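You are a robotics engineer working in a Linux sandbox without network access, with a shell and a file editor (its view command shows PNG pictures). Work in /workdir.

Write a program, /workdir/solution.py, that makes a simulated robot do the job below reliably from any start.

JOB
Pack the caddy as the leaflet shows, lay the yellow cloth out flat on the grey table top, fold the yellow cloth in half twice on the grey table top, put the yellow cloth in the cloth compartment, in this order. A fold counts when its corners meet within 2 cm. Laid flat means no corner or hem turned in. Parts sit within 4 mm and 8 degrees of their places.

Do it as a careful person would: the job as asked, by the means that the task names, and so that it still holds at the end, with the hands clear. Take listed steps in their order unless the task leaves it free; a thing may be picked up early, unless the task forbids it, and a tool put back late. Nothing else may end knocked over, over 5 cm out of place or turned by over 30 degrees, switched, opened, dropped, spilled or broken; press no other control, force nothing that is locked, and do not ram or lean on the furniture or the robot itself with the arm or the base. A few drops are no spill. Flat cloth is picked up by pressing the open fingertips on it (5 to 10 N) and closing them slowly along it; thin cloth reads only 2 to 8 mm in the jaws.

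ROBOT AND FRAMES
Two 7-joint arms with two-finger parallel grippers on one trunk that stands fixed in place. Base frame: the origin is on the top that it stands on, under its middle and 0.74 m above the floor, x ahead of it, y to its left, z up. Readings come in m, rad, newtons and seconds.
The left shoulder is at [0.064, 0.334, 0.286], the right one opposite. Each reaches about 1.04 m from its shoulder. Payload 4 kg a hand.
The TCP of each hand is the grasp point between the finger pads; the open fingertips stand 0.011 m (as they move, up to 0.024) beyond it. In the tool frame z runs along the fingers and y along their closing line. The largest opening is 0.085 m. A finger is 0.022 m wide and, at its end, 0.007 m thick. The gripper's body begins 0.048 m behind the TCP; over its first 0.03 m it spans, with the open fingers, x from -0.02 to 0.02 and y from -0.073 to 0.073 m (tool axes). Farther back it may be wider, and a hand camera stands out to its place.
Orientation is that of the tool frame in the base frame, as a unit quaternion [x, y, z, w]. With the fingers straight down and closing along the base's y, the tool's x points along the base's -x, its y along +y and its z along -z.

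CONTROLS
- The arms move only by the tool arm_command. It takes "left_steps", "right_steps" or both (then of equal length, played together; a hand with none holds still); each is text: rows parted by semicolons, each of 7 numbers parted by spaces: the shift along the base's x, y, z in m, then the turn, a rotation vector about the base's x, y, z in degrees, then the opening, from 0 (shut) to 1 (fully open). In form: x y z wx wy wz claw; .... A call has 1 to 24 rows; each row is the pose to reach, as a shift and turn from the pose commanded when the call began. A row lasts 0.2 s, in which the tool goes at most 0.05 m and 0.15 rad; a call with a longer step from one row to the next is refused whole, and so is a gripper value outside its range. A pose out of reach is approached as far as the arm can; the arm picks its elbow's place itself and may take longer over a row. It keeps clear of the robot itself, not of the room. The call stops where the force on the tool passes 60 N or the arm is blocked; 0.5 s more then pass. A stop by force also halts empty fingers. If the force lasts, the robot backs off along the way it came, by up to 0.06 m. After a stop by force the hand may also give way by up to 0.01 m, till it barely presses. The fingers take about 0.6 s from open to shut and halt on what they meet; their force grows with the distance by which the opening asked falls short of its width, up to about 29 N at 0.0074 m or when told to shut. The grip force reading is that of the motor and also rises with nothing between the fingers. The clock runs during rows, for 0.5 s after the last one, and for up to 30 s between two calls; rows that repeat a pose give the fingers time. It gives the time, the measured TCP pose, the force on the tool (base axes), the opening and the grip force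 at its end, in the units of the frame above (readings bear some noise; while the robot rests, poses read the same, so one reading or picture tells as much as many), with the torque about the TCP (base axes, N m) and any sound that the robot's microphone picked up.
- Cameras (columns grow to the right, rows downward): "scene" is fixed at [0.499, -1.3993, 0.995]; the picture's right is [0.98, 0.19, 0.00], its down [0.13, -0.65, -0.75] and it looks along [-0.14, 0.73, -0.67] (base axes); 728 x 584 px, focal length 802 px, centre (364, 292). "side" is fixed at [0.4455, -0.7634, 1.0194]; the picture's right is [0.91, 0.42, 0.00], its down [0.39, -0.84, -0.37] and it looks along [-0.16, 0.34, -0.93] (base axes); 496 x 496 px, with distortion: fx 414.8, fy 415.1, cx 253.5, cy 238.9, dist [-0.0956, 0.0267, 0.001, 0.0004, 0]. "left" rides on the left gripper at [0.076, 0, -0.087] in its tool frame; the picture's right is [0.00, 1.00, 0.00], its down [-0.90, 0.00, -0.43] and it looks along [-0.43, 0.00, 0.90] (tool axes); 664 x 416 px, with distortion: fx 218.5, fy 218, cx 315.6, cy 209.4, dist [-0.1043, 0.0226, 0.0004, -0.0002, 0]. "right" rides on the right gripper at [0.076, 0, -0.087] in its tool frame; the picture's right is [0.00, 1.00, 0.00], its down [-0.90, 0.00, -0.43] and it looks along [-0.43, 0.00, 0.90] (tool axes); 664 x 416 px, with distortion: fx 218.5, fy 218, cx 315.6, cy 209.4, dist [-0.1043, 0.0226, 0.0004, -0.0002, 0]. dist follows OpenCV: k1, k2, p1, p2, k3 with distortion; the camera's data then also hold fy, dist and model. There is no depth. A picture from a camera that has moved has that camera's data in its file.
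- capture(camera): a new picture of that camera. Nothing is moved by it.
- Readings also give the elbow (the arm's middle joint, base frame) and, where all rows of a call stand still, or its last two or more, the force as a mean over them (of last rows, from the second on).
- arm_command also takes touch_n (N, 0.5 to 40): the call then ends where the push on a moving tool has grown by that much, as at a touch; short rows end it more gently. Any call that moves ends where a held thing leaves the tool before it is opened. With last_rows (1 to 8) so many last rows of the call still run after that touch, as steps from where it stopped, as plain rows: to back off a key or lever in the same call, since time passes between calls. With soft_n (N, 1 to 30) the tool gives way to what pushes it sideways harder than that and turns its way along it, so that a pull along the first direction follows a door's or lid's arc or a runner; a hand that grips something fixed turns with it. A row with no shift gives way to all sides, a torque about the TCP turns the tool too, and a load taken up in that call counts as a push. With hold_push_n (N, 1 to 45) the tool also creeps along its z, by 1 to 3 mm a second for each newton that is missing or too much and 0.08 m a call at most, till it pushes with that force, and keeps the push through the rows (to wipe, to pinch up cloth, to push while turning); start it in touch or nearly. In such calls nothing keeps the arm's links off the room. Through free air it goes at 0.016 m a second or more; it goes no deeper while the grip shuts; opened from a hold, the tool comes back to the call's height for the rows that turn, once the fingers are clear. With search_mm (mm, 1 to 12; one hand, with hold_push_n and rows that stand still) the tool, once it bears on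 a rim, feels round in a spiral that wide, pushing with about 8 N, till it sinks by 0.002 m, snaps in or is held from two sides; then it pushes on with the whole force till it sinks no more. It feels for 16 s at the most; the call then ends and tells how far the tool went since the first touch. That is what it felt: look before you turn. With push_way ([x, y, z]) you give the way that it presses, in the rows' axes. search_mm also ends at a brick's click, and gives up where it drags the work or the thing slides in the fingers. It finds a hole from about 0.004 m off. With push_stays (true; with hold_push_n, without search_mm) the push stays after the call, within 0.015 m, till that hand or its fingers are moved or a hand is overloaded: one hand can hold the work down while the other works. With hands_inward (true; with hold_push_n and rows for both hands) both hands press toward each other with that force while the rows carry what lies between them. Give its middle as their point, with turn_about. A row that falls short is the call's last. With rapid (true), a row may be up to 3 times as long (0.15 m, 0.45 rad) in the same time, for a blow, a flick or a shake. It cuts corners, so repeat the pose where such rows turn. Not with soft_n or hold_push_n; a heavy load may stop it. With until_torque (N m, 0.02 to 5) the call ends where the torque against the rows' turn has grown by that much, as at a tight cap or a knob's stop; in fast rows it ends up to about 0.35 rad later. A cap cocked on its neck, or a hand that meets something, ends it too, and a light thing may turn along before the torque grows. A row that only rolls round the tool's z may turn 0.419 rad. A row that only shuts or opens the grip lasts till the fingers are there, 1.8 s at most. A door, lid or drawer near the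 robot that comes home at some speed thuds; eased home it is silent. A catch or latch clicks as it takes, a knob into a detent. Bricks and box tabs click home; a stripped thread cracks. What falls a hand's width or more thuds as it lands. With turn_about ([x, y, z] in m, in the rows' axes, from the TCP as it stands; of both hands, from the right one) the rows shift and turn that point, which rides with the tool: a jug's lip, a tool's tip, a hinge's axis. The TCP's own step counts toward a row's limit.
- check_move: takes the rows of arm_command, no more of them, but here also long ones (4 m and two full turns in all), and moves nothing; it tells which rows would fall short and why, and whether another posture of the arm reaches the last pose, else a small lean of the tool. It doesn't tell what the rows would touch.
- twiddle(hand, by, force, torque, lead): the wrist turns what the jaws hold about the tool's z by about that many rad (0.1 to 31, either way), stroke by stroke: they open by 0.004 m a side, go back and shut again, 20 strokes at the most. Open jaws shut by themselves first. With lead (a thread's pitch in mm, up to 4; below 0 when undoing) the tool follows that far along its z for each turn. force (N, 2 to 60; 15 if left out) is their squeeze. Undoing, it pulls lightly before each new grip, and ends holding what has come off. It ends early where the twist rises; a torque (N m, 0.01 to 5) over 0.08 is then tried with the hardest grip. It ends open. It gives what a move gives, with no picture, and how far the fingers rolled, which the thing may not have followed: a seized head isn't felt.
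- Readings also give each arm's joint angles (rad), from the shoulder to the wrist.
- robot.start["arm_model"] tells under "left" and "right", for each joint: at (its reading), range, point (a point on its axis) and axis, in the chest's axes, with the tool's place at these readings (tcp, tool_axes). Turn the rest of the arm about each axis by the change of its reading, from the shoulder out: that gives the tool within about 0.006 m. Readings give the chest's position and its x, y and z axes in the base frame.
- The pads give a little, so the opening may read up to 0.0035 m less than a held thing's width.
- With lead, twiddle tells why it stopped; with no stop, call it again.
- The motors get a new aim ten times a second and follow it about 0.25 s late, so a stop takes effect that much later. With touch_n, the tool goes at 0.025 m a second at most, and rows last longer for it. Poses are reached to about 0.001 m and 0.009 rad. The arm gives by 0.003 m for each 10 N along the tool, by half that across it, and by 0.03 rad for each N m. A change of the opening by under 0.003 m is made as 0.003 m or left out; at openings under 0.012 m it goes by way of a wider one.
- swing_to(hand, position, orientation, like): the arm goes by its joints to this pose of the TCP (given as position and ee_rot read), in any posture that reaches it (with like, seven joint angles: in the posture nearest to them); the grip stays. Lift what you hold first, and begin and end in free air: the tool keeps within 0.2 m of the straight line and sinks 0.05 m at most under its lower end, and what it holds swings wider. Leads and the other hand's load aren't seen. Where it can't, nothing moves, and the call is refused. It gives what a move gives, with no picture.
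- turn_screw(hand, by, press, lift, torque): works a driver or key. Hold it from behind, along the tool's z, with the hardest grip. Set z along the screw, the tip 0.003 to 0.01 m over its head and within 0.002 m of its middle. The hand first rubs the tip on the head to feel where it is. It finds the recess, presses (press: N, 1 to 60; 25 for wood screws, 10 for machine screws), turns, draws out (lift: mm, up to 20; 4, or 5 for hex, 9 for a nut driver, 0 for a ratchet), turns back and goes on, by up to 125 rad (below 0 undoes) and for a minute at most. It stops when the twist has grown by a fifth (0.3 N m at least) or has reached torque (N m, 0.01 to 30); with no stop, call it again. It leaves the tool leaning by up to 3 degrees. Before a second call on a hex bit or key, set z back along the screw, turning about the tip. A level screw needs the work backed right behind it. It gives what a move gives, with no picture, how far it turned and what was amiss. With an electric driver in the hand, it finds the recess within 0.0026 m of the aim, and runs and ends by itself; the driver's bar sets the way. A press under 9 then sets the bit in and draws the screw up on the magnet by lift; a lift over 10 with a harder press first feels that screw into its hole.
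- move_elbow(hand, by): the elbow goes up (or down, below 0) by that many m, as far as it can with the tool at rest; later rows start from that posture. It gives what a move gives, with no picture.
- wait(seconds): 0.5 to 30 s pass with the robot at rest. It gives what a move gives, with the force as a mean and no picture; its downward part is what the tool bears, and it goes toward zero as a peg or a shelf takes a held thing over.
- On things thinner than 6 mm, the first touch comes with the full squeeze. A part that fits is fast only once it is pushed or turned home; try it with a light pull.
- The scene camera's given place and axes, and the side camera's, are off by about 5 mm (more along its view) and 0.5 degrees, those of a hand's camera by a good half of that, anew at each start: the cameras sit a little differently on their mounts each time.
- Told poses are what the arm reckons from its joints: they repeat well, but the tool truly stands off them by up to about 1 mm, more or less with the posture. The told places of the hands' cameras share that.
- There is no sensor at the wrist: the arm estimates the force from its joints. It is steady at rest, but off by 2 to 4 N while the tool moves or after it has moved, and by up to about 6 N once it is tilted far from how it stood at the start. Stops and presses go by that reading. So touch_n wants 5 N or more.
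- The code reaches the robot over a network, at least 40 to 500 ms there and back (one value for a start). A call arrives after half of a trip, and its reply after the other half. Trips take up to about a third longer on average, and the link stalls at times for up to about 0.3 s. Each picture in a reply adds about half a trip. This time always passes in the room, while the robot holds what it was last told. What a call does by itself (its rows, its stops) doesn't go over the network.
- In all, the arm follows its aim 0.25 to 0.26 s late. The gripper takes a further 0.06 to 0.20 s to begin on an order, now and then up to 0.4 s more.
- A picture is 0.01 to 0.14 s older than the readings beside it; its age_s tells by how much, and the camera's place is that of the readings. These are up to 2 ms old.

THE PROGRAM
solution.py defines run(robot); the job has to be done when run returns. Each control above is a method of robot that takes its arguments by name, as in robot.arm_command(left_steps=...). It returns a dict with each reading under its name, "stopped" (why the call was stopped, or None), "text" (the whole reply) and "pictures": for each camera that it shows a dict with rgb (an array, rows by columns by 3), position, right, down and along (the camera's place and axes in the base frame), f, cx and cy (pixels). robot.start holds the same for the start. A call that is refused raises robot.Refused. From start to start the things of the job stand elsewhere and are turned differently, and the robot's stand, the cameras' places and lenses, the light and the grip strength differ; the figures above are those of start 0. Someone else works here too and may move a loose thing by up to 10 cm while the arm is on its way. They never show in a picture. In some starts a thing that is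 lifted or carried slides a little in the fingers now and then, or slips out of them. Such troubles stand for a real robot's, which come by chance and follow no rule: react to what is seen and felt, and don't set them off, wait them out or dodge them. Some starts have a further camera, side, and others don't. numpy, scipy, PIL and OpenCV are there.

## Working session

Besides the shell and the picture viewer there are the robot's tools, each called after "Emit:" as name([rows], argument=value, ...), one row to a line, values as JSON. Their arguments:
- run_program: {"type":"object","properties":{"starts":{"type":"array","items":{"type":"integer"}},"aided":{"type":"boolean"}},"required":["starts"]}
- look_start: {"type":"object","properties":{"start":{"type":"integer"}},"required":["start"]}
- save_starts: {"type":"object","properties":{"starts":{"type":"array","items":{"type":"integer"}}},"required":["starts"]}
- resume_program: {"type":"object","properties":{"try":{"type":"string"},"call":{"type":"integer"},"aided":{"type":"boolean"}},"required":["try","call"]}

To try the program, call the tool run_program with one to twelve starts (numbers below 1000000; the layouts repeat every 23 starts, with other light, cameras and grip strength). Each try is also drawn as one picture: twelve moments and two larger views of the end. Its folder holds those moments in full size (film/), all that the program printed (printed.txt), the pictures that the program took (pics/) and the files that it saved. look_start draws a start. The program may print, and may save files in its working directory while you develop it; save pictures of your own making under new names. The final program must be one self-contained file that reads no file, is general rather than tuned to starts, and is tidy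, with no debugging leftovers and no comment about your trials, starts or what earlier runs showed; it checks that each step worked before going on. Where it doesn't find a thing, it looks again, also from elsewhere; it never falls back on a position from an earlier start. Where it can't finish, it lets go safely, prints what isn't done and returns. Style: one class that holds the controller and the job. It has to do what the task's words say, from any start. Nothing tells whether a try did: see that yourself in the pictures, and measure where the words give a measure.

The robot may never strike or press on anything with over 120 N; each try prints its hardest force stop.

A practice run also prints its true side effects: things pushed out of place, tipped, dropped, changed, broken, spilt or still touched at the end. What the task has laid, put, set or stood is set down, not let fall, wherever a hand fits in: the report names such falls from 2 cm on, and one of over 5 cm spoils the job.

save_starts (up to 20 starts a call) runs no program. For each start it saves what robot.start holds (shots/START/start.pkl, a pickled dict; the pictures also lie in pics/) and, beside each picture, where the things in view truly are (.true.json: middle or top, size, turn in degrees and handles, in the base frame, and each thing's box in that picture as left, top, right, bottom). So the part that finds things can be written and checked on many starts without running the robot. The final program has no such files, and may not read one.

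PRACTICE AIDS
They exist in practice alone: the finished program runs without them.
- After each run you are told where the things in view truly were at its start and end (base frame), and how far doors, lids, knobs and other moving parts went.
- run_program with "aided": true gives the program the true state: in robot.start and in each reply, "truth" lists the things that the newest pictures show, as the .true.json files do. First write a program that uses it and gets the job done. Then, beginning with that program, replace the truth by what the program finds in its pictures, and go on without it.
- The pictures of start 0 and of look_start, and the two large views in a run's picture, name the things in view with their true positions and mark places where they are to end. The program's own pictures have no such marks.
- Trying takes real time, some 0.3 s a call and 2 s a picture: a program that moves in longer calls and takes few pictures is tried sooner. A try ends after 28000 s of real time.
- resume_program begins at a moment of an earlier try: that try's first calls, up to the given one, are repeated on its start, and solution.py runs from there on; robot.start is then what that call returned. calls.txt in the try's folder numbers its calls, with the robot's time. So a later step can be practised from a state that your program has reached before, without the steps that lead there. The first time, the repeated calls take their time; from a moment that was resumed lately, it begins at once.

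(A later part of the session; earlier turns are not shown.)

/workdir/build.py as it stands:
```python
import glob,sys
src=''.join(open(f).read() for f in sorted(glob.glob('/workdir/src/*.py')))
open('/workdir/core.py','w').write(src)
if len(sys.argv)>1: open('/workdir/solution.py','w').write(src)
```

```bash
cd /workdir && cat src/a_head.py src/b_geom.py src/c_control.py
```

```text
"""Pack the optics caddy, lay the cloth out flat, fold it twice and stow it.

A pose is the array [x, y, z, yaw, lean_x, lean_y, opening] of a hand's TCP. At yaw 0 the fingers
point down and close along y, and the hand's camera looks ahead along x. The lean is the angle by
which the wrist is tipped away from the vertical, as a vector on the table.
"""
import collections
import itertools

import cv2
import numpy as np
from scipy import ndimage, optimize
from scipy.spatial.transform import Rotation

HANDS = ("left", "right")
OPEN = 0.085
UPPER_ARM, FOREARM, HAND_LENGTH = 0.42, 0.314, 0.31
TIP = 0.024                     # shut fingertips stand this far beyond the TCP
FINGER_WIDTH = 0.022
CAMERA_AT = np.array([0.076, 0, -0.087])     # a hand's camera in its tool frame
ROW_SHIFT, ROW_TURN, ROWS_A_CALL = 0.047, 0.14, 24

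# The hand as balls in the tool frame: x, y, z, radius, growth of y with the opening.
HAND_BALLS = np.array(
    [(0, s * y, z, r, s * k) for s in (1, -1) for y, z, r, k in (
        (0.003, 0.008, 0.011, 0.5), (0.008, -0.015, 0.014, 0.5),
        (0.022, -0.04, 0.019, 0.33), (0.043, -0.068, 0.021, 0.1))]
    + [(0, 0, -0.09, 0.04, 0), (0, 0, -0.135, 0.046, 0), (0, 0, -0.19, 0.046, 0),
       (0, 0, -0.25, 0.048, 0), (0, 0, -0.31, 0.062, 0), (-0.035, 0, -0.1, 0.028, 0),
       (0.075, 0, -0.1, 0.028, 0), (0.055, 0.02, -0.16, 0.032, 0),
       (0.055, -0.02, -0.16, 0.032, 0)])

# Colours, once the table is made neutral: hue and its tolerance in degrees, usual saturation.
COLOURS = {"red": (6, 10, 0.7), "orange": (23, 7, 0.66), "tan": (31, 7, 0.48),
           "yellow": (46, 10, 0.66), "green": (124, 25, 0.42), "teal": (177, 20, 0.36),
           "glass": (211, 10, 0.4), "blue": (223, 14, 0.52), "paper": (35, 25, 0.1)}

# A part has a hole in the caddy (x, y, radius), is held with the fingertips at a height where it
# has a width, and is made of turned pieces (from height, to height, their radii, colour).
Part = collections.namedtuple("Part", "hole tips width pieces radius height")
# A corner of the cloth's outline: its two edges' directions and straight lengths, and the angle between.
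Corner = collections.namedtuple("Corner", "point edges lengths angle")
# A grip on cloth: the fingers' middle, their closing direction, their opening, the hand's slide as they shut.
Grip = collections.namedtuple("Grip", "point closing opening slide")
# Where an outline falls short of a square: by how much, of which spot, and the direction outward.
Flaw = collections.namedtuple("Flaw", "depth spot way")
Sighting = collections.namedtuple("Sighting", "foot axis total share")


def turned(hole, tips, width, *pieces):
    return Part(np.array(hole), tips, width, pieces,
                max(piece[3] for piece in pieces), pieces[-1][1])


# The leaflet's steps in their order.
PARTS = {
    "orange cover glass pot": turned(
        (0.1197, -0.0634, 0.0205), 0.0235, 0.041,
        (0, 0.0245, 0.02, 0.02, "white"), (0.0245, 0.036, 0.0205, 0.0205, "orange")),
    "blue cover glass pot": turned(
        (0.1197, -0.002, 0.0205), 0.0235, 0.041,
        (0, 0.025, 0.02, 0.02, "white"), (0.025, 0.036, 0.0205, 0.0205, "blue")),
    "magnifying loupe": turned(
        (0.0622, -0.0714, 0.019), 0.0305, 0.028,
        (0, 0.022, 0.0185, 0.0185, None), (0.022, 0.0285, 0.0185, 0.0185, "dark"),
        (0.0285, 0.044, 0.0132, 0.0132, "dark"), (0.044, 0.044, 0.011, 0.011, "glass")),
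    "lens brush": turned(
        (0.0602, -0.0298, 0.0115), 0.025, 0.022,
        (0, 0.0405, 0.0104, 0.0104, "tan"), (0.0405, 0.048, 0.0065, 0.0065, "white"),
        (0.048, 0.0685, 0.0065, 0.0085, "dark"), (0.0685, 0.074, 0.0085, 0.0075, "dark")),
    "swab tube": turned(
        (0.0602, 0.0168, 0.0145), 0.048, 0.0285,
        (0, 0.028, 0.014, 0.014, "white"), (0.028, 0.066, 0.013, 0.013, "green"),
        (0.066, 0.08, 0.014, 0.014, "green")),
    "lens cleaner bottle": turned(
        (0.0602, 0.0673, 0.0175), 0.036, 0.034,
        (0, 0.0223, 0.017, 0.017, "white"), (0.0223, 0.0528, 0.016, 0.016, "teal"),
        (0.0528, 0.062, 0.016, 0.016, "white"), (0.062, 0.088, 0.0095, 0.0095, "white")),
    "air blower": turned(
        (0.1177, 0.0614, 0.0225), 0.024, 0.048,
        (0, 0.015, 0.0208, 0.0228, "red"), (0.015, 0.033, 0.0228, 0.024, "red"),
        (0.033, 0.05, 0.024, 0.0215, "red"), (0.05, 0.0705, 0.0215, 0.008, "red"),
        (0.0705, 0.098, 0.0045, 0.0018, "dark")),
}
CLOTH_SIDE, SEEN_SIDE = 0.285, 0.281    # its rim blurs into the table in a picture
FLAT_WITHIN = 0.0095                    # a corner that is turned in falls shorter than this
# For the first and the second fold: how much of the hem the fingers take, their opening for it, how far
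# they stand in from the sides, and the roll that sets the outer finger down on the table beside the cloth.
FLAP, PINCH, INSET, ROLL = (0.03, 0.03), (0.038, 0.04), (0.012, 0.015), (0.03, 0.06)
ARC = ((0.03, 0.22), (0.2, 0.6), (0.5, 0.85), (0.8, 0.63), (0.96, 0.3))     # a hem's way over: along and up
CADDY_SIZE = np.array([0.316, 0.204, 0.028])
CADDY_FLOOR, FOAM_TOP, FOAM_FROM = 0.006, 0.0255, 0.034
BAY_MIDDLE, BAY_SIZE = np.array([-0.0615, 0]), np.array([0.184, 0.196])     # the cloth compartment
LEAFLET_SIZE, LEAFLET_LEAN = np.array([0.42, 0.193, 0.265]), np.radians(26)
WALL = (np.pi / 4, 0.44)         # the direction of the wall behind the table, and its distance
TABLE_FRONT = -0.24             # where the table's front edge is, in that direction
BENCH = np.array([0.22, 0.0])   # where both hands reach best
FOLD_SPOT = np.array([0.21, -0.06])     # where both hands can work side by side
UP, LEVEL_WAYS = np.eye(3)[2], np.eye(3)[:2]
HOVER = 0.11                    # the hands' height over cloth before they come down and after they let go
DRAGS = (0.02, 0.05, 0.08, 0.11)    # how far hanging cloth may be swept along the table as it is laid
LOOK_HEIGHT = 0.36              # clear of everything on the table
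# Spots to look at, along the wall and toward it, and the way to face, which together cover the table.
LOOKOUTS = ((0.62, -0.03, 90), (0.3, 0.12, 180), (0.8, -0.08, 120), (0.45, -0.12, 40), (0.7, 0.1, 330))


def unit(vector):
    return np.asarray(vector, float) / max(np.linalg.norm(vector), 1e-9)


def heading(angle):
    return np.array([np.cos(angle), np.sin(angle)])


def angle_of(vector):
    return np.arctan2(vector[1], vector[0])


def across(vector):
    return np.array([-vector[1], vector[0]])


def raised(pose, height):
    return pose + np.array([0, 0, height, 0, 0, 0, 0])


def from_above(poses):
    """Poses with one more at each end, at which the hand hovers over them."""
    poses = np.concatenate([poses[:1], poses, poses[-1:]])
    poses[[0, -1], ..., 2] = np.maximum(poses[[0, -1], ..., 2], HOVER)
    return poses


def leaned(pose, lean):
    """A pose leaned a little more, about its fingertips."""
    return pose + np.r_[TIP * lean, 0, 0, lean, 0]


def attitude(poses):
    """The tool's rotation at one pose or many."""
    yaw, lean_x, lean_y = np.moveaxis(np.asarray(poses)[..., 3:6], -1, 0)
    zero = np.zeros_like(yaw)
    lean = Rotation.from_rotvec(np.stack([-lean_y, lean_x, zero], -1))
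    return lean * Rotation.from_quat(np.stack([-np.sin(yaw / 2), np.cos(yaw / 2), zero, zero], -1))


def tip_reach(opening):
    """How far the fingertips stand beyond the TCP; they swing on links as they open."""
    link = 0.0571
    return TIP - link * (1 - np.sqrt(1 - (opening / 2 / link - 0.094) ** 2))


def tip_pose(point, yaw, lean=(0, 0), opening=0.0):
    """The pose that puts the lowest edge of the fingertips at a point's height, over it."""
    pose = np.array([*point, yaw, *lean, opening], float)
    turn = attitude(pose).as_matrix()
    pose[:3] -= turn[:, 2] * tip_reach(opening)
    pose[2] += abs(turn[2, 0]) * FINGER_WIDTH / 2 + abs(turn[2, 1]) * opening / 2
    return pose


def tip_of(pose):
    return pose[:3] + attitude(pose).apply([0, 0, tip_reach(pose[6])])


def wrist_of(poses):
    return poses[..., :3] - attitude(poses).apply([0, 0, HAND_LENGTH])


def level(points, height):
    """Points on the table, set at a height."""
    points = np.asarray(points, float)
    return np.concatenate([points, np.full((*points.shape[:-1], 1), height)], -1)


def circle(count):
    return heading(np.linspace(0, 2 * np.pi, count, endpoint=False)).T


def placed(frame, points):
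    """Points given in a frame (x, y, yaw), on the table."""
    axis = heading(frame[2])
    return frame[:2] + np.asarray(points) @ np.array([axis, across(axis)])


def moved(points, shift):
    """Points shifted by x and y and turned about their middle."""
    return placed(np.r_[points.mean(0), 0] + shift, points - points.mean(0))


def from_box(beyond):
    """The signed distance from a box, given how far a point is beyond each pair of its sides."""
    return np.linalg.norm(np.maximum(beyond, 0), axis=-1) + np.minimum(beyond.max(-1), 0)


def evenly(loop, spacing):
    """Evenly spaced points round a closed line, anticlockwise."""
    loop = np.r_[loop, loop[:1]][::1 if cv2.contourArea(loop.astype(np.float32), True) > 0 else -1]
    way = np.r_[0, np.cumsum(np.linalg.norm(np.diff(loop, axis=0), axis=1))]
    return np.stack([np.interp(np.arange(0, way[-1], spacing), way, values) for values in loop.T], 1)


def area_of(outline):
    return cv2.contourArea(outline.astype(np.float32))


def middle_of(outline):
    moments = cv2.moments(1000 * outline.astype(np.float32))
    return np.array([moments["m10"], moments["m01"]]) / moments["m00"] / 1000


def corners_of(outline):
    """The corners that point out of an outline with points 2 mm apart."""
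    def angle(ahead, behind):
        return (angle_of(behind) - angle_of(ahead)) % (2 * np.pi)

    angles = angle((np.roll(outline, -12, 0) - outline).T, (np.roll(outline, 12, 0) - outline).T)
    corners = []
    for index in np.flatnonzero((angles == ndimage.minimum_filter1d(angles, 21, mode="wrap")) & (angles < 2.4)):
        edges, lengths = [], []
        for way in (1, -1):
            leg = outline[(index + way * np.arange(3, 220)) % len(outline)]
            edges.append(unit(leg[22] - leg[0]))
            count = 5
            while count < len(leg) and np.abs(
                    (leg[:count] - leg[0]) @ across(unit(leg[count] - leg[0]))).max() < 0.008:
                count += 2
            lengths.append(np.linalg.norm(leg[count - 2] - outline[index]))
        corners.append(Corner(outline[index], np.array(edges), np.array(lengths), angle(*edges)))
    return corners


def frame_of(outline):
    """The four points, anticlockwise, in which the straight parts of a nearly rectangular outline's sides meet."""
    frame = cv2.boxPoints(cv2.minAreaRect(1000 * outline.astype(np.float32))) / 1000.0
    frame = frame[::1 if cv2.contourArea(frame, True) > 0 else -1].astype(float)
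    for band in (0.02, 0.008, 0.005):
        normals, offsets = [], []
        for start, end in zip(frame, np.roll(frame, -1, 0)):
            way = unit(end - start)
            along, aside = (outline - start) @ way, (outline - start) @ across(way)
            near = (np.abs(aside) < band) & (along > 0.015) & ((end - outline) @ way > 0.015)
            slope, shift = np.polyfit(along[near], aside[near], 1) if near.sum() > 20 else (0, 0)
            normals.append(across(way) - slope * way)
            offsets.append(shift + start @ normals[-1])
        frame = np.array([np.linalg.solve([normals[k - 1], normals[k]], [offsets[k - 1], offsets[k]]) for k in range(4)])
    return frame


def square_near(frame):
    """The corners of a square of the cloth's size that lie nearest to a frame's."""
    middle, quarters = frame.mean(0), np.arange(4) * np.pi / 2
    yaw = angle_of(heading(angle_of((frame - middle).T) - quarters).sum(1))
    return middle + heading(yaw + quarters).T * SEEN_SIDE / np.sqrt(2)


def sides_of(frame):
    return np.linalg.norm(np.roll(frame, -1, 0) - frame, axis=1)


def nearest(outline, point):
    return outline[np.linalg.norm(outline - point, axis=1).argmin()]


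def climb(score, start, steps, halvings):
    """Pattern search for the parameters with the highest score, and that score."""
    best, value = np.array(start, float), score(np.array(start, float))
    moves = np.concatenate([np.diag(steps), -np.diag(steps)])
    for _ in range(halvings):
        for _ in range(12):
            before = value
            for move in moves:
                trial = score(best + move)
                if trial > value:
                    best, value = best + move, trial
            if value == before:
                break
        moves /= 2
    return best, value


class Unfinished(Exception):
    """A step of the job could not be done."""


class Job:
    """The robot's controller, its sight, and the steps of the job."""

    def __init__(self, robot):
        self.robot = robot
        self.state = robot.start
        chest = np.array(robot.start["chest position"])
        self.shoulder = {}
        for hand in HANDS:
            points = robot.start["arm_model"][hand]["point"]
            self.shoulder[hand] = chest + [points[0][0], points[0][1], points[1][2]]
        self.opening = {hand: min(robot.start[hand + "_width"], OPEN) for hand in HANDS}
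        self.mount = {hand: np.zeros(6) for hand in HANDS}
        self.leaflet = None
        self.caddy = None
        self.parts = {}
        self.packed = []
        self.fallen = {}
        self.held = None
        self.cloth = None
        self.released = np.zeros((0, 2))
        self.loose = []     # for each fold, the direction of the side where its hems lie
        self.dice = np.random.default_rng(0)
        self.grey = {}

    # ---- Poses and clearance ----

    def bearing(self, hand, poses):
        """The direction from the shoulder to the wrist."""
        poses = np.asarray(poses)
        wrist = poses[..., :2] + HAND_LENGTH * poses[..., 4:6] - self.shoulder[hand][:2]
        return np.arctan2(wrist[..., 1], wrist[..., 0])

    def unwound(self, hand, poses):
        """The same poses with whole turns added, so that the first lies in the wrist's range."""
        poses = np.array(poses, float)
        first = poses.reshape(-1, 7)[0]
        poses[..., 3] -= 2 * np.pi * np.floor((first[3] - self.bearing(hand, first)) / (2 * np.pi))
        return poses

    def pose(self, hand):
        turn = Rotation.from_quat(self.state[hand + "_ee_rot"])
        back = -turn.apply([0, 0, 1])
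        lean = unit(back[:2]) * np.arctan2(np.hypot(back[0], back[1]), back[2])
        ahead = (Rotation.from_rotvec([lean[1], -lean[0], 0]) * turn).apply([-1, 0, 0])
        return self.unwound(
            hand, [*self.state[hand + "_position"], angle_of(ahead), *lean, self.opening[hand]])

    def elbows(self, hand, wrists):
        """Where the elbow is at its highest for each place of the wrist."""
        shoulder = self.shoulder[hand]
        span = np.linalg.norm(wrists - shoulder, axis=-1, keepdims=True)
        along = (wrists - shoulder) / span
        outward = UP - along * along[..., 2:]
        outward /= np.linalg.norm(outward, axis=-1, keepdims=True)
        foot = np.minimum((span ** 2 + UPPER_ARM ** 2 - FOREARM ** 2) / (2 * span), UPPER_ARM)
        return shoulder + along * foot + outward * np.sqrt(UPPER_ARM ** 2 - foot ** 2)

    def links(self, hand, angles):
        """Points on the joints' axes and the TCP, and the axes, at joint angles."""
        model = self.robot.start["arm_model"][hand]
        points, axes = np.array([*model["point"], model["tcp"]]), np.array(model["axis"])
        for joint, angle in enumerate(angles - model["at"]):
            turn = Rotation.from_rotvec(axes[joint] * angle).as_matrix().T
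            points[joint:] = points[joint] + (points[joint:] - points[joint]) @ turn
            axes[joint:] = axes[joint:] @ turn
        return points, axes

    def elbow_track(self, hand, poses):
        """Where the elbow will be along poses, as the arm follows them with the least motion of its joints."""
        angles, poses = np.array(self.state[hand + "_joint angles"]), np.r_[[self.pose(hand)], poses]
        turns = attitude(poses[1:]) * attitude(poses[:-1]).inv()
        track = []
        for step in np.c_[np.diff(poses[:, :3], axis=0), turns.as_rotvec()].tolist() + [np.zeros(6)]:
            points, axes = self.links(hand, angles)
            track.append(points[3])
            angles += np.linalg.pinv(np.c_[np.cross(axes, points[7] - points[:7]), axes].T, 0.01) @ step
        return self.state[hand + "_elbow"] + np.array(track[1:]) - track[0]

    def body(self, hand, poses):
        """Balls that cover the hand and the arm, elbow up: centres for each pose, radii, and the arm's span."""
        local = np.repeat(HAND_BALLS[None, :, :3], len(poses), 0)
        local[..., 1] += poses[:, 6:7] * HAND_BALLS[:, 4]
        centres = poses[:, None, :3] + local @ attitude(poses).as_matrix().transpose(0, 2, 1)
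        wrist = wrist_of(poses)
        elbow = self.elbows(hand, wrist)
        forearm = [wrist + (elbow - wrist) * share for share in (0.25, 0.5, 0.75, 1)]
        return (np.concatenate([centres, np.stack(forearm, 1)], 1), np.r_[HAND_BALLS[:, 3], 0.05, 0.05, 0.06, 0.08],
                np.linalg.norm(wrist - self.shoulder[hand], axis=1))

    def distance(self, points, skip=()):
        """How far points are from the robot's columns and from what stands on the table."""
        flat, height = points[..., :2], points[..., 2]

        def upright(gap, top):
            return np.where((gap > 0) & (height > top), np.hypot(gap, height - top),
                            np.maximum(gap, height - top))

        columns = [((0, 0), 0.052, 0.11), ((-0.03, 0), 0.04, 0.6)]
        columns += [(shoulder[:2], 0.05, 0.34) for shoulder in self.shoulder.values()]
        for name, foot, axis in self.parts_over_caddy((name, *stance) for name, stance in self.parts.items()):
            if name not in skip:
                part = PARTS[name]
                ends = foot + np.outer((0, 0.5, 1), axis) * part.height
                top = ends[:, 2].max() + part.radius * np.hypot(*axis[:2])
                columns += [(end[:2], part.radius, top) for end in ends[:1 if abs(axis[2]) > 0.99 else 3]]
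        gaps = [upright(np.linalg.norm(flat - middle, axis=-1) - radius, top)
                for middle, radius, top in columns]
        if self.caddy is not None and "caddy" not in skip:
            local = self.in_caddy(flat)
            gap = np.maximum(from_box(np.abs(local) - CADDY_SIZE[:2] / 2),
                             -from_box(np.abs(local - BAY_MIDDLE) - BAY_SIZE / 2))
            gaps.append(upright(gap, CADDY_SIZE[2]))
        if self.leaflet is not None:
            gaps.append(self.room_distance(points))
        return np.min(gaps, 0)

    def slack(self, hand, poses, skip=()):
        """For each pose the least margin, in m, to obstacles, to the reach and to the wrist's stop."""
        poses = np.atleast_2d(poses)
        centres, radii, span = self.body(hand, poses)
        clear = (self.distance(centres, skip) - radii).min(1)
        floor = (centres[:, 8:, 2] - radii[8:]).min(1)
        twist = np.pi - np.abs(poses[:, 3] - self.bearing(hand, poses) - np.pi)
        return np.min([clear, floor, span - 0.25, 0.73 - span, (twist - 0.3) * 0.15], 0)

    def apart(self, left, right):
        """The gap between the two arms, pose by pose."""
        a, a_radii, _ = self.body("left", np.atleast_2d(left))
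        b, b_radii, _ = self.body("right", np.atleast_2d(right))
        gaps = np.linalg.norm(a[:, :, None] - b[:, None], axis=-1) - a_radii[:, None] - b_radii
        return gaps.min((1, 2))

    def margin(self, paths, skip=(), standing=None):
        """The least margin along the paths of one hand or both; a hand with none stands still."""
        both = {**(standing or {hand: self.pose(hand) for hand in HANDS}), **paths}
        return min(self.apart(both["left"], both["right"]).min(),
                   *(self.slack(hand, path, skip).min() for hand, path in paths.items()))

    # ---- Motion ----

    def between(self, hand, start, goal, shares, swing):
        """Poses on the way to a goal: straight, or swinging round the shoulder."""
        poses = start + np.outer(shares, goal - start)
        if swing:
            a, b = start[:2] - self.shoulder[hand][:2], goal[:2] - self.shoulder[hand][:2]
            radius = np.interp(shares, (0, 1), (np.linalg.norm(a), np.linalg.norm(b)))
            angle = np.interp(shares, (0, 1), (angle_of(a), angle_of(b)))
            poses[:, :2] = self.shoulder[hand][:2] + (radius * heading(angle)).T
        return poses

    def rows(self, waypoints, step=ROW_SHIFT, swing=False, starts=None):
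        """Cut the waypoints of one hand or both into rows that begin at the starts, or at the present poses."""
        at = starts or {hand: self.pose(hand) for hand in waypoints}
        paths = {hand: [] for hand in waypoints}
        for goals in zip(*(np.atleast_2d(points) for points in waypoints.values())):
            goals = dict(zip(waypoints, goals))
            count = 1
            for hand, goal in goals.items():
                poses = self.between(hand, at[hand], goal, np.linspace(0, 1, 9), swing)
                turns = attitude(poses[1:]) * attitude(poses[:-1]).inv()
                count = max(count, 8 * np.linalg.norm(np.diff(poses[:, :3], axis=0), axis=1).max() / step,
                            8 * turns.magnitude().max() / ROW_TURN)
            shares = np.linspace(0, 1, int(np.ceil(count)) + 1)[1:]
            for hand, goal in goals.items():
                paths[hand].append(self.between(hand, at[hand], goal, shares, swing))
            at = goals
        return {hand: np.concatenate(legs) for hand, legs in paths.items()}

    def play(self, paths, **options):
        """Send rows to the arms. Tells whether they ran to their end."""
        done, count = 0, max(len(path) for path in paths.values())
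        while done < count:
            chunk = np.array_split(np.arange(done, count), -((done - count) // ROWS_A_CALL))[0]
            if "left" in paths and "hold_push_n" not in options:
                chunk = chunk[:self.keep_elbow_off_wall(np.asarray(paths["left"])[chunk])]
                if not len(chunk):
                    return False
            done += len(chunk)
            steps = {}
            for hand, path in paths.items():
                poses = np.asarray(path)[chunk]
                turns = attitude(poses) * Rotation.from_quat(self.state[hand + "_ee_rot"]).inv()
                table = np.c_[poses[:, :3] - self.state[hand + "_position"],
                              turns.as_rotvec(degrees=True), np.clip(poses[:, 6] / OPEN, 0, 1)]
                steps[hand + "_steps"] = "; ".join(
                    " ".join(f"{value:.5f}" for value in row) for row in table)
            try:
                self.state = self.robot.arm_command(**steps, **options)
            except self.robot.Refused:
                return False
            self.opening.update({hand: path[chunk[-1]][6] for hand, path in paths.items()})
            if self.state["stopped"]:
                return False
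        return True

    def keep_elbow_off_wall(self, poses):
        """Raise the left elbow if it is about to swing near the wall. Tells how many poses it may follow."""
        def clear(gap):
            nearness = np.r_[[self.state["left_elbow"]], self.elbow_track("left", poses)][:, :2] @ heading(WALL[0])
            return np.r_[nearness[1:] < max(WALL[1] - gap, nearness[0] + 0.002), False].argmin()

        if clear(0.09) < min(len(poses), 4):
            self.raise_elbow("left")
        return max(clear(0.09), min(clear(0.062), 2))

    def raise_elbow(self, hand):
        try:
            self.state = self.robot.move_elbow(hand=hand, by=0.2)
        except self.robot.Refused:
            pass

    def untwist(self, hand):
        """Bring an arm that has wound itself up back to its plain posture. The hand must be high and empty."""
        angles, pose = self.state[hand + "_joint angles"], self.pose(hand)
        if abs(angles[2]) < 0.5 or pose[2] < 0.33:
            return
        sense, bearing = (-1 if hand == "left" else 1), self.bearing(hand, pose)
        like = [sense * bearing, 0.1, 0, angles[3], 0, np.pi - 0.1 - angles[3], sense * (pose[3] - bearing - np.pi)]
        try:
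            self.state = self.robot.swing_to(hand=hand, position=list(self.state[hand + "_position"]),
                                             orientation=list(self.state[hand + "_ee_rot"]),
                                             like=[float(angle) for angle in like])
        except self.robot.Refused:
            self.raise_elbow(hand)

    def move(self, waypoints, step=ROW_SHIFT, **options):
        return self.play(self.rows(waypoints, step), **options)

    def rise(self, hands, height):
        """Go straight up till the TCP is at least this high."""
        poses = {hand: self.pose(hand) for hand in hands}
        low = {hand: raised(pose, height - pose[2]) for hand, pose in poses.items()
               if pose[2] < height - 0.003}
        return not low or self.move(low)

    def home(self, hand):
        """A pose beside the robot that leaves the cloth and the other arm free."""
        away = -0.6 if hand == "left" else -0.15
        place = self.shoulder[hand][:2] + 0.29 * heading(away)
        return self.unwound(hand, [*place, 0.36, away + 2.3, 0, 0, self.opening[hand]])

    def ways(self, starts, goals):
        """Waypoints that may take hands from their starts to their goals: plain ones, then ones drawn by lot."""
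        def over(height, middle):
            ends = {hand: [raised(pose, max(height - pose[2], 0)) for pose in (starts[hand], goal)]
                    for hand, goal in goals.items()}
            return {hand: [start, *middle(hand, start, end), end, goals[hand]] for hand, (start, end) in ends.items()}

        def by_lot(hand, start, end):
            shares = np.sort(np.clip(self.dice.uniform(-0.5, 1.5, 2), 0, 1))
            spread = self.dice.random() * np.array([0.15, 0.15, 0, 0, 0.15, 0.15, 0])
            return start + np.outer(shares, end - start) + self.dice.normal(0, spread, (2, 7))

        for height, first in itertools.product((0, 0.2, 0.28, 0.36), (None, *goals) if len(goals) == 2 else [None]):
            yield over(height, lambda hand, start, end: [end if hand == first else start] if first else []), True
        for count in range(300):
            yield over(self.dice.uniform(0.1, 0.4), by_lot), count % 3 == 0

    def route(self, starts, goals):
        """Rows through free air that take hands from their starts to their goals; None if no way is clear."""
        def margin(poses):
            return self.margin({hand: poses[hand] for hand in goals}, standing=starts)

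        if margin(goals) < -0.003:
            return None
        needed = min(0.02, margin(starts), margin(goals)) - 0.003
        best = -np.inf, None
        for count, (waypoints, swing) in enumerate(self.ways(starts, goals)):
            paths = self.rows(waypoints, swing=swing, starts=starts)
            best = max(best, (margin(paths), paths), key=lambda way: way[0])
            if best[0] >= (needed if count < 60 else min(needed, 0.003)):
                break
        return best[1] if best[0] >= min(needed, 0) - 0.003 else None

    def travel(self, goals, detour=True):
        """Take hands through free air to their goals, by way of their homes if need be."""
        goals = {hand: self.unwound(hand, goal) for hand, goal in goals.items()}
        for _ in range(2):
            paths = self.route({hand: self.pose(hand) for hand in HANDS}, goals)
            if paths is None:
                break
            played = self.play(paths)
            for hand in goals:
                if hand == "left" or self.held is None:
                    self.untwist(hand)
            if played and all(np.linalg.norm(self.pose(hand)[:3] - goal[:3]) < 0.01 for hand, goal in goals.items()):
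                return True
            if self.held is not None and not self.holds():
                return False
        return detour and self.go_home() and self.travel(goals, False)

    def go_home(self):
        return any(all(self.travel({hand: self.home(hand) for hand in hands}, False) for hands in order)
                   for order in ([HANDS], [["right"], ["left"]], [["left"], ["right"]]))

    def width(self, hand):
        return self.state[hand + "_width"]
```

```bash
cd /workdir && python3 build.py && cat src/g_cloth.py src/i_fold.py | head -c 29000
```

```text
    # ---- Seeing the cloth ----

    def see_cloth(self, height=0.34):
        """The cloth's outline on the table, anticlockwise, as points 2 mm apart, and a view of it."""
        self.rise(HANDS, HOVER)
        self.travel({"left": self.home("left")})
        spots = [np.median(self.cloth, 0), BENCH, *(BENCH + 0.25 * circle(5))]
        for _ in range(8):
            spot = spots.pop(0)
            span = np.arange(-0.4, 0.4, 0.001)
            grid = level(np.dstack(np.meshgrid(span, span)) + spot, 0.002)
            yellow = seen = 0
            for view in self.views_round(spot, height):
                yellow = yellow + self.sample(view, self.evidence(view, "yellow"), grid)
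                seen = seen + self.sample(view, view["free"], grid)
                mask = cv2.morphologyEx((yellow > 0).astype(np.uint8), cv2.MORPH_OPEN, np.ones((3, 3), np.uint8))
                contour = max(cv2.findContours(mask, cv2.RETR_EXTERNAL, cv2.CHAIN_APPROX_NONE)[0],
                              key=len, default=np.zeros((1, 1, 2), int))[:, 0]
                if len(contour) < 250:
                    break
                outline = grid[contour[:, 1], contour[:, 0], :2]
                if ndimage.minimum_filter(seen, 13)[contour[:, 1], contour[:, 0]].min() > 0.9:
                    self.cloth = evenly(ndimage.gaussian_filter1d(outline, 1.5, axis=0, mode="wrap"), 0.002)
                    return self.cloth, view
                if np.linalg.norm(outline.mean(0) - spot) > 0.1:
                    spots.insert(0, outline.mean(0))
                    break
            if not spots:
                break
        raise Unfinished("the cloth was not found")

    # ---- Handling cloth ----

    def come_down(self, poses, force):
        """Take one hand or both to poses on the cloth and press the fingertips on it."""
        self.rise(HANDS, HOVER)
        idle = {hand: self.home(hand) for hand in HANDS if hand not in poses}
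        if not ((not idle or self.travel(idle))
                and self.travel({hand: raised(pose, HOVER - pose[2]) for hand, pose in poses.items()})):
            return False
        self.move({hand: [raised(pose, 0.015), raised(pose, 0.004)] for hand, pose in poses.items()}, 0.03)
        return self.play({hand: [self.pose(hand)] * 2 for hand in poses}, hold_push_n=force)

    def pinch(self, poses, slides, force=8):
        """Press open fingertips on the cloth and shut them slowly while the hands slide as given."""
        if not self.come_down(poses, force):
            return False
        count = int((min(pose[6] for pose in poses.values()) - 0.008) / 0.0036)
        paths = {}
        for hand, pose in poses.items():
            openings = np.r_[np.linspace(pose[6], 0.008, count + 1)[1:], 0, 0]
            paths[hand] = np.tile(self.pose(hand), (len(openings), 1))
            paths[hand][:, :2] += np.outer(1 - openings / pose[6], slides[hand])
            paths[hand][:, 2] += tip_reach(openings) - tip_reach(pose[6])
            paths[hand][:, 6] = openings
        self.play(paths, hold_push_n=force)
        self.play({hand: [raised(self.pose(hand), 0.004)] * 2 for hand in poses})
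        return self.grips_hold(poses)

    def let_go(self, hands, opening=0.03, slides=None):
        """Open and rise. With slides the fingertips press as they open, which smooths the pleats out."""
        shares = np.r_[0, 0, np.linspace(0, 1, 7)[1:]] if slides else np.array([0.5, 1, 1])
        paths = {}
        for hand in hands:
            paths[hand] = np.tile(self.pose(hand), (len(shares), 1))
            paths[hand][:, 6] = shares * opening
            if slides:
                paths[hand][:, :2] += np.outer(shares, slides[hand])
        self.play(paths, **({"hold_push_n": 5} if slides else {}))
        self.rise(hands, HOVER)

    def tracks(self, hand, tips, yaws, opening, steady=False, upright=0, first_lean=(0, 0)):
        """Ways to take the fingertips along a line, pitched about the closing axis: poses, margin and cost.

        A steady hand keeps one pitch all the way. Any other changes it as little as it can, and begins
        the more upright the higher that weight is.
        """
        pitches = np.linspace(-0.6, 0.6, 13 if steady else 9)
        poses = np.zeros((len(tips), len(pitches), 7))
        poses[..., 3] = yaws[:, None]
        poses[..., 4:6] = heading(yaws).T[:, None] * pitches[:, None]
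        poses[0, :, 4:6] += first_lean
        poses[:np.size(opening), :, 6] = np.reshape(opening, (-1, 1))
        turn = attitude(poses.reshape(-1, 7)).as_matrix().reshape(*poses.shape[:2], 3, 3)
        poses[..., :3] = tips[:, None] - turn[..., 2] * tip_reach(poses[..., 6:])
        poses[..., 2] += np.abs(np.sin(pitches)) * FINGER_WIDTH / 2
        if steady:      # it is the fingertips' lowest corner that is to follow the line
            poses[..., :2] -= heading(yaws).T[:, None] * np.clip(0.04 * pitches, -0.008, 0.008)[:, None]
        poses = self.unwound(hand, poses)
        slack = self.slack(hand, from_above(poses).reshape(-1, 7)).reshape(-1, len(pitches))
        slack[[1, -2]] = np.minimum(slack[[1, -2]], slack[[0, -1]] + 0.002)
        slack = slack[1:-1]
        if steady:
            return list(zip(poses.transpose(1, 0, 2), slack.min(0), 0.02 * np.abs(pitches) + 0.08 * pitches ** 2))
        cost = 20 * np.maximum(0.02 - slack, 0) + 0.05 * np.abs(pitches)
        change = 0.15 * np.abs(pitches[:, None] - pitches) + np.maximum(
            np.abs(pitches[:, None] - pitches) - 0.2, 0)
        total, came_from = cost[0] + upright * np.abs(pitches), []
        for row in cost[1:]:
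            came_from.append((total + change).argmin(1))
            total = (total + change).min(1) + row
        chosen = [total.argmin()]
        for links in came_from[::-1]:
            chosen.insert(0, links[chosen[0]])
        picked = np.arange(len(tips)), chosen
        return [(poses[picked], slack[picked].min(),
                 0.02 * total.min() / len(tips) + 0.025 * upright * abs(pitches[chosen[0]]))]

    def plan_hands(self, tips, yaws, openings, flips=(0, np.pi), **manner):
        """The best poses for hands whose fingertips are to follow lines, with their worth and their margin.

        Each hand may be turned by one of the flips; a hand without a line waits at its home.
        """
        def worth(choice, margin):
            room = min(margin, 0.02, 0.004 + margin / 3 if manner.get("steady") else 1)
            return room + 2 * min(margin, 0) - sum(option[2] for option in choice)

        options = [[option for flip in flips
                    for option in self.tracks(hand, tips[hand], yaws[hand] + flip, openings[hand], **manner)]
                   for hand in tips]
        choices = [(choice, min(option[1] for option in choice)) for choice in itertools.product(*options)]
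        best = -np.inf, -np.inf, None
        for choice, margin in sorted(choices, key=lambda item: -worth(*item)):
            if worth(choice, margin) <= best[0] or best[2] and margin < -0.003:
                break
            paths = {hand: option[0] for hand, option in zip(tips, choice)}
            margin = min(margin, self.apart(*(from_above(paths[hand]) if hand in paths else self.home(hand)
                                              for hand in HANDS)).min())
            best = max(best, (worth(choice, margin), margin, paths), key=lambda plan: plan[0])
        return best

    def lay_lines(self, grips, centre, hang, place, turned, forward, drag, lifted):
        """Fingertip lines and yaws that lift cloth by grips and draw it down on the table.

        The grips' middle ends at the place, moving in the direction forward, after they have been
        turned about it. The cloth hangs that far below them, and its hem is swept along the table by the drag.
        """
        held = {hand: grip.point + grip.slide for hand, grip in grips.items()}
        middle = np.mean(list(held.values()), 0)
        top, run_up = max(hang + 0.09, lifted), hang + 0.035 + drag
        halfway = place - forward * run_up / 2
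        keys = [] if lifted else [(middle, 0, 0.05), ((middle + centre) / 2, 0, top * 0.55), (centre, 0, top)]
        keys += [(centre + (halfway - centre) * share, turned * share, top)
                 for share in np.linspace(0, 1, 2 + int(abs(turned) / 0.2))[1:]]
        keys += [(place - forward * back, turned, height) for back, height in (
            (run_up, top), (run_up, hang + 0.03), (hang + 0.015, hang - 0.035), (0.055, 0.03), (0.02, 0.008), (0, 0.003))]
        tips, yaws = {}, {}
        for hand, point in held.items():
            tips[hand] = np.array([[*grips[hand].point, lifted]] + [
                [*placed(np.r_[spot, turn], 0.99 * (point - middle)), height] for spot, turn, height in keys])
            yaws[hand] = angle_of(across(grips[hand].closing)) + np.array([0] + [key[1] for key in keys])
        return tips, yaws

    def plan_lay(self, grips, centre, forward, shape, hang, drags, lifted=0.0):
        """Choose hands and a free place on the table for lifting the cloth by grips and laying it down.

        The cloth is lifted over its centre and comes to lie behind the grips; forward is their way
        before they are turned. The shape lists points of the laid cloth, sideways and back from the grips,
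        with the room each needs. If the cloth is lifted already, the grips are the left and the right hand's.
        """
        depth = shape[:, 1].max()
        shifts = np.array(list(itertools.product(np.arange(-0.06, 0.08, 0.01), np.arange(-0.1, 0.09, 0.02))))
        candidates = []
        for angle, drag in itertools.product(np.radians(np.arange(0, 360, 15)), drags):
            ahead = heading(angle)
            turned = (angle - angle_of(forward) + np.pi) % (2 * np.pi) - np.pi
            if lifted and abs(turned) > 0.8:
                continue
            places = BENCH + shifts + ahead * depth / 2
            swept = np.r_[shape, shape[shape[:, 1] == depth] * (1, 1, 0) + (0, drag, 0)]
            outline = places[:, None] + swept[:, :1] * across(ahead) - swept[:, 1:2] * ahead
            room = np.min([self.distance(level(outline, height)) - need
                           for height, need in ((0.0, 0.005), (0.09, swept[:, 2]))], (0, 2))
            worth = (np.minimum(room, 0) + 0.3 * np.clip(room, 0, 0.02) - 0.06 * np.linalg.norm(shifts, axis=1)
                     - 0.002 * abs(turned) - 0.015 * ahead[len(grips) - 1] ** 2 + 0.25 * drag)
            candidates += [(worth[k], places[k], ahead, turned, drag) for k in np.argsort(-worth)[:9:4]]
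        best = {"worth": -np.inf, "margin": -np.inf}
        for worth, place, ahead, turned, drag in sorted(candidates, key=lambda item: -item[0])[:60]:
            if worth + 0.017 < best["worth"]:
                break
            for hands in [HANDS] if lifted else itertools.permutations(HANDS, len(grips)):
                shared = dict(zip(hands, grips))
                tips, yaws = self.lay_lines(shared, centre, hang, place, turned, ahead, drag, lifted)
                if len(hands) == 2 and min(tips["left"][:, 1] - tips["right"][:, 1]) < -0.06:
                    continue
                score, margin, paths = self.plan_hands(
                    tips, yaws, {hand: grip.opening for hand, grip in shared.items()},
                    (0,) if lifted else (0, np.pi))
                if worth + score > best["worth"]:
                    best = {"worth": worth + score, "paths": paths, "grips": shared, "margin": margin,
                            "drag": drag, "place": place, "forward": ahead, "turned": turned}
        if best["margin"] < -0.003:
            return None
        hovering = {hand: raised(path[0], HOVER - path[0][2]) for hand, path in best["paths"].items()}
        return best if lifted or self.route({hand: self.home(hand) for hand in HANDS}, hovering) else None

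    def follow(self, plan, part, step):
        """Follow some of a plan's poses. A call ends early where the cloth leaves a hand; the rest still follows."""
        paths = {hand: path[part] for hand, path in plan["paths"].items()}
        if not self.move(paths, step):
            self.move({hand: path[-1] for hand, path in paths.items()}, step)

    def grips_hold(self, hands):
        return all(self.width(hand) > 0.0006 for hand in hands)

    def lift(self, plan):
        """Pinch the cloth as a plan has it and raise it. Tells whether the pinch took hold."""
        if not self.pinch({hand: path[0] for hand, path in plan["paths"].items()},
                          {hand: grip.slide for hand, grip in plan["grips"].items()}):
            self.let_go(list(plan["paths"]), 0.04)
            return False
        self.follow(plan, slice(1, -6), 0.03)
        return True

    def lay(self, plan, spread=False):
        """Draw lifted cloth down on a plan's place and let go. Tells whether the grips held."""
        self.follow(plan, slice(-6, -5), 0.03)
        self.follow(plan, slice(-5, None), 0.022)
        held = self.grips_hold(plan["paths"])
        self.cloth = (plan["place"] - plan["forward"] * 0.14)[None]
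        slides = {hand: -placed(np.r_[0, 0, plan["turned"]], grip.slide) for hand, grip in plan["grips"].items()}
        self.let_go(list(plan["paths"]), 0.04, slides if spread and held else None)
        return held

    def plan_spread(self, point, way, openings=(OPEN, 0.06), height=0):
        """A hand's pose, a way and a final opening for smoothing the cloth from a point in about a direction; or None."""
        for opening, turn in itertools.product(openings, (0, 0.35, -0.35, 0.7, -0.7)):
            ahead, stages = heading(angle_of(way) + turn), np.linspace(0, opening, 7)
            tips = level(point + 0.04 * (way - ahead) + np.outer(stages / 2, ahead), height)
            _, margin, paths = max((self.plan_hands(
                {hand: tips}, {hand: np.full(7, angle_of(across(ahead)))}, {hand: stages}, steady=True)
                for hand in HANDS), key=lambda plan: plan[0])
            if margin > 0.003:
                return {hand: path[0] for hand, path in paths.items()}, ahead, opening
        return None

    def spread(self, poses, way, opening):
        """Hold the cloth down with one fingertip of a hand while the other opens along it and smooths it."""
        poses = {hand: leaned(pose, -0.02 * way) for hand, pose in poses.items()}
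        if not self.come_down(poses, 6):
            return
        openings = np.linspace(0, opening, 2 + int(opening / 0.008))
        paths = {}
        for hand, pose in poses.items():
            paths[hand] = np.tile(self.pose(hand), (len(openings), 1))
            paths[hand][:, :2] += np.outer(openings / 2, way)
            paths[hand][:, :3] -= np.outer(tip_reach(openings) - tip_reach(0), attitude(pose).apply(UP))
            paths[hand][:, 6] = openings
        self.play(paths, hold_push_n=6)
        self.rise(list(poses), HOVER)

    # ---- Folding and stowing ----

    def room_for(self, frames):
        """The least distance of the rims of frames from what stands on the table."""
        frames = np.asarray(frames)
        return self.distance(level(np.linspace(frames, np.roll(frames, 1, -2), 9), 0.0)).min()

    def slide(self, frame, shift):
        """Press open fingers on the middle of the cloth and shift and turn it on the table."""
        count = 2 + int(np.linalg.norm(shift * (1, 1, 0.15)) / 0.012)
        track = np.r_[frame.mean(0), 0] + np.outer(np.linspace(0, 1, count), shift)
        longest = np.roll(frame, -sides_of(frame).argmax(), 0)
        _, margin, paths = max((self.plan_hands(
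            {hand: level(track[:, :2], 0)}, {hand: track[:, 2] + angle_of(longest[1] - longest[0])},
            {hand: [OPEN] * count}, steady=True) for hand in HANDS), key=lambda plan: plan[0])
        (hand, path), = paths.items()
        if margin > 0 and self.come_down({hand: path[0]}, 6):
            self.play({hand: path - path[0] + self.pose(hand)}, hold_push_n=6)
            self.cloth = track[-1:, :2]
            self.loose = [heading(angle_of(way) + shift[2]) for way in self.loose]

    def best_shift(self, frame, planner):
        """The worth of the best shift and turn of a frame for the step that a planner plans, and that shift."""
        def worth(shift):
            room = self.room_for([moved(frame, shift * share) for share in np.linspace(0.2, 1, 9)])
            return (planner(moved(frame, shift))["worth"] + min(room - 0.005, 0)
                    - 0.01 * np.linalg.norm(shift * (1, 1, 0.1)))

        turn = (np.pi - angle_of(frame[1] - frame[0])) % np.pi
        starts = [np.r_[FOLD_SPOT - frame.mean(0), angle] for angle in (turn, turn - np.pi) if abs(angle) < 2.2]
        return climb(worth, max([np.zeros(3), *starts], key=worth), (0.02, 0.02, 0.15), 2)[::-1]

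    def get_ready(self, outline, frames_of, planner):
        """Slide the cloth to where the hands have room for the next step. Gives the plan for that step, or None."""
        for slides in range(4):
            frames = frames_of(frame_of(outline))
            plan = max(map(planner, frames), key=lambda plan: plan["worth"], default=None)
            if plan is None or plan["worth"] > 0.006 or slides == 3 or slides and plan["margin"] > 0.005:
                break
            worth, shift, frame = max(((*self.best_shift(frame, planner), frame) for frame in frames),
                                      key=lambda option: option[0])
            if worth < plan["worth"] + 0.003:
                break
            self.slide(frame, shift)
            outline, _ = self.see_cloth()
        return plan if plan and plan["margin"] > -0.003 else None

    def plan_fold(self, frame):
        """A plan to carry the first two corners of a frame over to the other two.

        Its poses are the pinch, the arc, and the beginning, middle and end of the stroke that smooths the hem.
        """
        folds = len(self.loose)
        forward, line = unit(frame[2:].sum(0) - frame[:2].sum(0)), unit(frame[1] - frame[0])
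        flap, opening, stroke = FLAP[folds], PINCH[folds], min(2 * FLAP[folds] + 0.01, OPEN)
        lines = []
        for corner, target, inward in ((frame[0], frame[3], line), (frame[1], frame[2], -line)):
            start = corner + flap * forward + INSET[folds] * inward
            end = target - (flap + 0.002) * forward + INSET[folds] * inward
            arc = [[*(start + (end - start) * share), height * (CLOTH_SIDE / 2 - flap)] for share, height in ARC]
            lines.append(np.array([[*(start - forward * opening / 2), 0], *arc, [*end, 0.008 + 0.004 * folds],
                                   *level(end + np.outer(np.linspace(0, stroke / 2, 3) - flap, forward), 0)]))
        yaws = dict.fromkeys(HANDS, np.full(len(lines[0]), angle_of(across(forward))))
        openings = dict.fromkeys(HANDS, [opening, *[0] * (len(ARC) + 2), stroke / 2, stroke])
        worth, margin, paths = max((self.plan_hands(
            dict(zip(hands, lines)), yaws, openings, steady=True, first_lean=-ROLL[folds] * forward)
            for hands in (HANDS, HANDS[::-1])), key=lambda plan: plan[0])
        return {"worth": worth, "margin": margin, "paths": paths, "frame": frame, "forward": forward}

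    def left_lying(self, hands, spots):
        """The share of spots on the table on which the cameras of hands still see cloth."""
        yellow = seen = 0
        for hand in hands:
            view = self.look(hand)
            yellow = yellow + self.sample(view, self.evidence(view, "yellow"), level(spots, 0.002))
            seen = seen + self.sample(view, view["free"], level(spots, 0.002))
        return np.sum((yellow > 0.5 * seen) & (seen > 0.9)) / max(np.sum(seen > 0.9), 1)

    def raise_hem(self, plan):
        """Pinch a hem at its two corners and raise it a little. Lays it back unless all its layers came along.

        The outer fingers stand on the table and push the hem up against the inner ones, which stay on the cloth.
        """
        forward, frame, paths = plan["forward"], plan["frame"], plan["paths"]
        slides = dict.fromkeys(HANDS, forward * paths["left"][0][6] / 2)
        if self.pinch({hand: path[0] for hand, path in paths.items()}, slides):
            self.follow(plan, slice(1, 3), 0.02)
            band = np.linspace(frame[0], frame[1], 40) + np.linspace(0.003, 0.04, 12)[:, None, None] * forward
            if self.grips_hold(HANDS) and self.left_lying(HANDS, band) < 0.06:
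                return True
            self.move({hand: [path[1], raised(path[1], 0.004 - ARC[0][1] * 0.11)] for hand, path in paths.items()}, 0.02)
        self.let_go(HANDS, 0.045, dict.fromkeys(HANDS, -0.022 * forward))
        return False

    def turn_over(self, plan):
        """Carry a raised hem over to the far hem and smooth it down there. Tells whether the grips held."""
        forward, paths = plan["forward"], plan["paths"]
        self.follow(plan, slice(3, -3), 0.02)
        held = self.grips_hold(HANDS)
        self.move({hand: [self.pose(hand) + np.r_[forward * gap / 2, 0, 0, 0, 0, gap] for gap in (0.012, 0.024, 0.024)]
                   for hand in HANDS})
        self.cloth = (plan["frame"].mean(0) + forward * CLOTH_SIDE / 4)[None]
        self.loose.append(forward)
        if held:
            self.spread({hand: path[-3] for hand, path in paths.items()}, forward, paths["left"][-1][6])
        return held

    def hems_of(self, frame):
        """A frame, begun at each of the sides that a fold across its length may carry."""
        return [np.roll(frame, -k, 0) for k in range(4) if sides_of(frame)[k - 1] > 0.2]

    def has_size(self, outline):
        """Whether an outline is the rectangle that the folds so far give if their corners meet."""
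        frame = frame_of(outline)
        sides = sides_of(frame)
        wanted = np.where(sides > 0.2, SEEN_SIDE, SEEN_SIDE / 2)
        return (np.sum(sides > 0.2) == 4 - 2 * len(self.loose) and np.abs(sides - wanted).max() < 0.012
                and area_of(outline) > 0.94 * area_of(frame))

    def fold(self, outline):
        """Fold the cloth in half. Gives its new outline, or None if the fold came out badly."""
        for _ in range(3):
            plan = self.get_ready(outline, self.hems_of, self.plan_fold)
            if plan is None:
                return None
            raised_well = self.raise_hem(plan)
            if raised_well and not self.turn_over(plan):
                return None
            outline, _ = self.see_cloth()
            if not self.has_size(outline):
                return None
            if raised_well:
                return outline
        return None

    def from_loose_corner(self, frame):
        """The frame of the folded cloth, begun at the corner where its own four corners lie."""
        return [np.roll(frame, -np.argmax(frame @ np.sum(self.loose, 0)), 0)]

    def plan_stow(self, frame):
        """A plan to gather the first corner of the folded cloth, to lift it and to lay it into its compartment."""
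        middle, bay = frame.mean(0), placed(self.caddy, BAY_MIDDLE)
        outward = unit(frame[0] - middle)
        start = frame[0] - 0.03 * outward
        plans = []
        for quarter in range(4):
            ahead = heading(self.caddy[2] + np.pi / 4 + quarter * np.pi / 2)
            turn = (angle_of(ahead) - angle_of(outward) + np.pi) % (2 * np.pi) - np.pi
            end = bay + (np.linalg.norm(start - middle) - 0.005) * ahead
            keys = [(start, 0, 0), (start - 0.005 * outward, 0, 0.025), (start - 0.04 * outward, 0, 0.06),
                    (middle, 0, 0.12), (middle, 0, 0.22)]
            keys += [(middle + (end - 0.17 * ahead - middle) * share, turn * share, 0.22) for share in np.linspace(0, 1, 9)[1:]]
            keys += [(end - back * ahead, turn, CADDY_FLOOR + height)
                     for back, height in ((0.17, 0.18), (0.13, 0.125), (0.045, 0.035), (0, 0.01))]
            worth, margin, paths = self.plan_hands(
                {"right": np.array([[*spot, height] for spot, _, height in keys])},
                {"right": angle_of(outward) + np.array([key[1] for key in keys])}, {"right": OPEN}, upright=2)
            plans.append({"worth": worth, "margin": margin, "paths": paths, "frame": frame, "forward": ahead})
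        return max(plans, key=lambda plan: plan["worth"])

    def stow(self, outline):
        """Put the folded cloth into its compartment. Tells whether it lies there folded."""
        plan = self.get_ready(outline, self.from_loose_corner, self.plan_stow)
        if plan is None:
            return False
        frame, path, ahead = plan["frame"], plan["paths"]["right"], plan["forward"]
        if not self.pinch({"right": path[0]}, {"right": np.zeros(2)}):
            self.let_go(["right"], OPEN)
            return False
        self.follow(plan, slice(1, 3), 0.02)
        self.follow(plan, slice(3, -4), 0.03)
        self.follow(plan, slice(-4, None), 0.02)
        self.cloth = placed(self.caddy, BAY_MIDDLE)[None]
        self.loose = [heading(angle_of(ahead) + turn) for turn in (np.pi / 4, -np.pi / 4)]
        self.let_go(["right"], 0.024)
        plan = self.plan_spread(tip_of(path[-1])[:2] - 0.045 * ahead, ahead, (0.07, 0.06), CADDY_FLOOR)
        if plan:
            self.spread(*plan)
        outline, _ = self.see_cloth()
        return self.has_size(outline) and from_box(np.abs(self.in_caddy(outline) - BAY_MIDDLE) - BAY_SIZE / 2).max() < 0.002

    # ---- The job ----

    def put_cloth_away(self):
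        """Lay the cloth flat, fold it twice and stow it; after a step that came out badly, begin again."""
        for _ in range(6):
            self.loose = []
            outline = self.flatten()
            while outline is not None and len(self.loose) < 2:
                outline = self.fold(outline)
            if outline is not None and self.stow(outline):
                return
        raise Unfinished("the cloth could not be folded and stowed")

    def leave(self):
        """Set down what the hands hold and take them clear of the work."""
        if self.held:
            self.lose()
        self.move({hand: np.r_[self.pose(hand)[:6], max(self.opening[hand], 0.04)] for hand in HANDS})
        self.rise(HANDS, 0.2)
        self.go_home()

    def run(self):
        steps = [("look the table over", self.survey), ("pack the caddy", self.pack),
                 ("lay out, fold and stow the cloth", self.put_cloth_away)]
        try:
            while steps:
                steps[0][1]()
                steps.pop(0)
        except Unfinished as trouble:
            print(f"Not done: {'; '.join(name for name, _ in steps)} ({trouble}).")
        self.leave()
```

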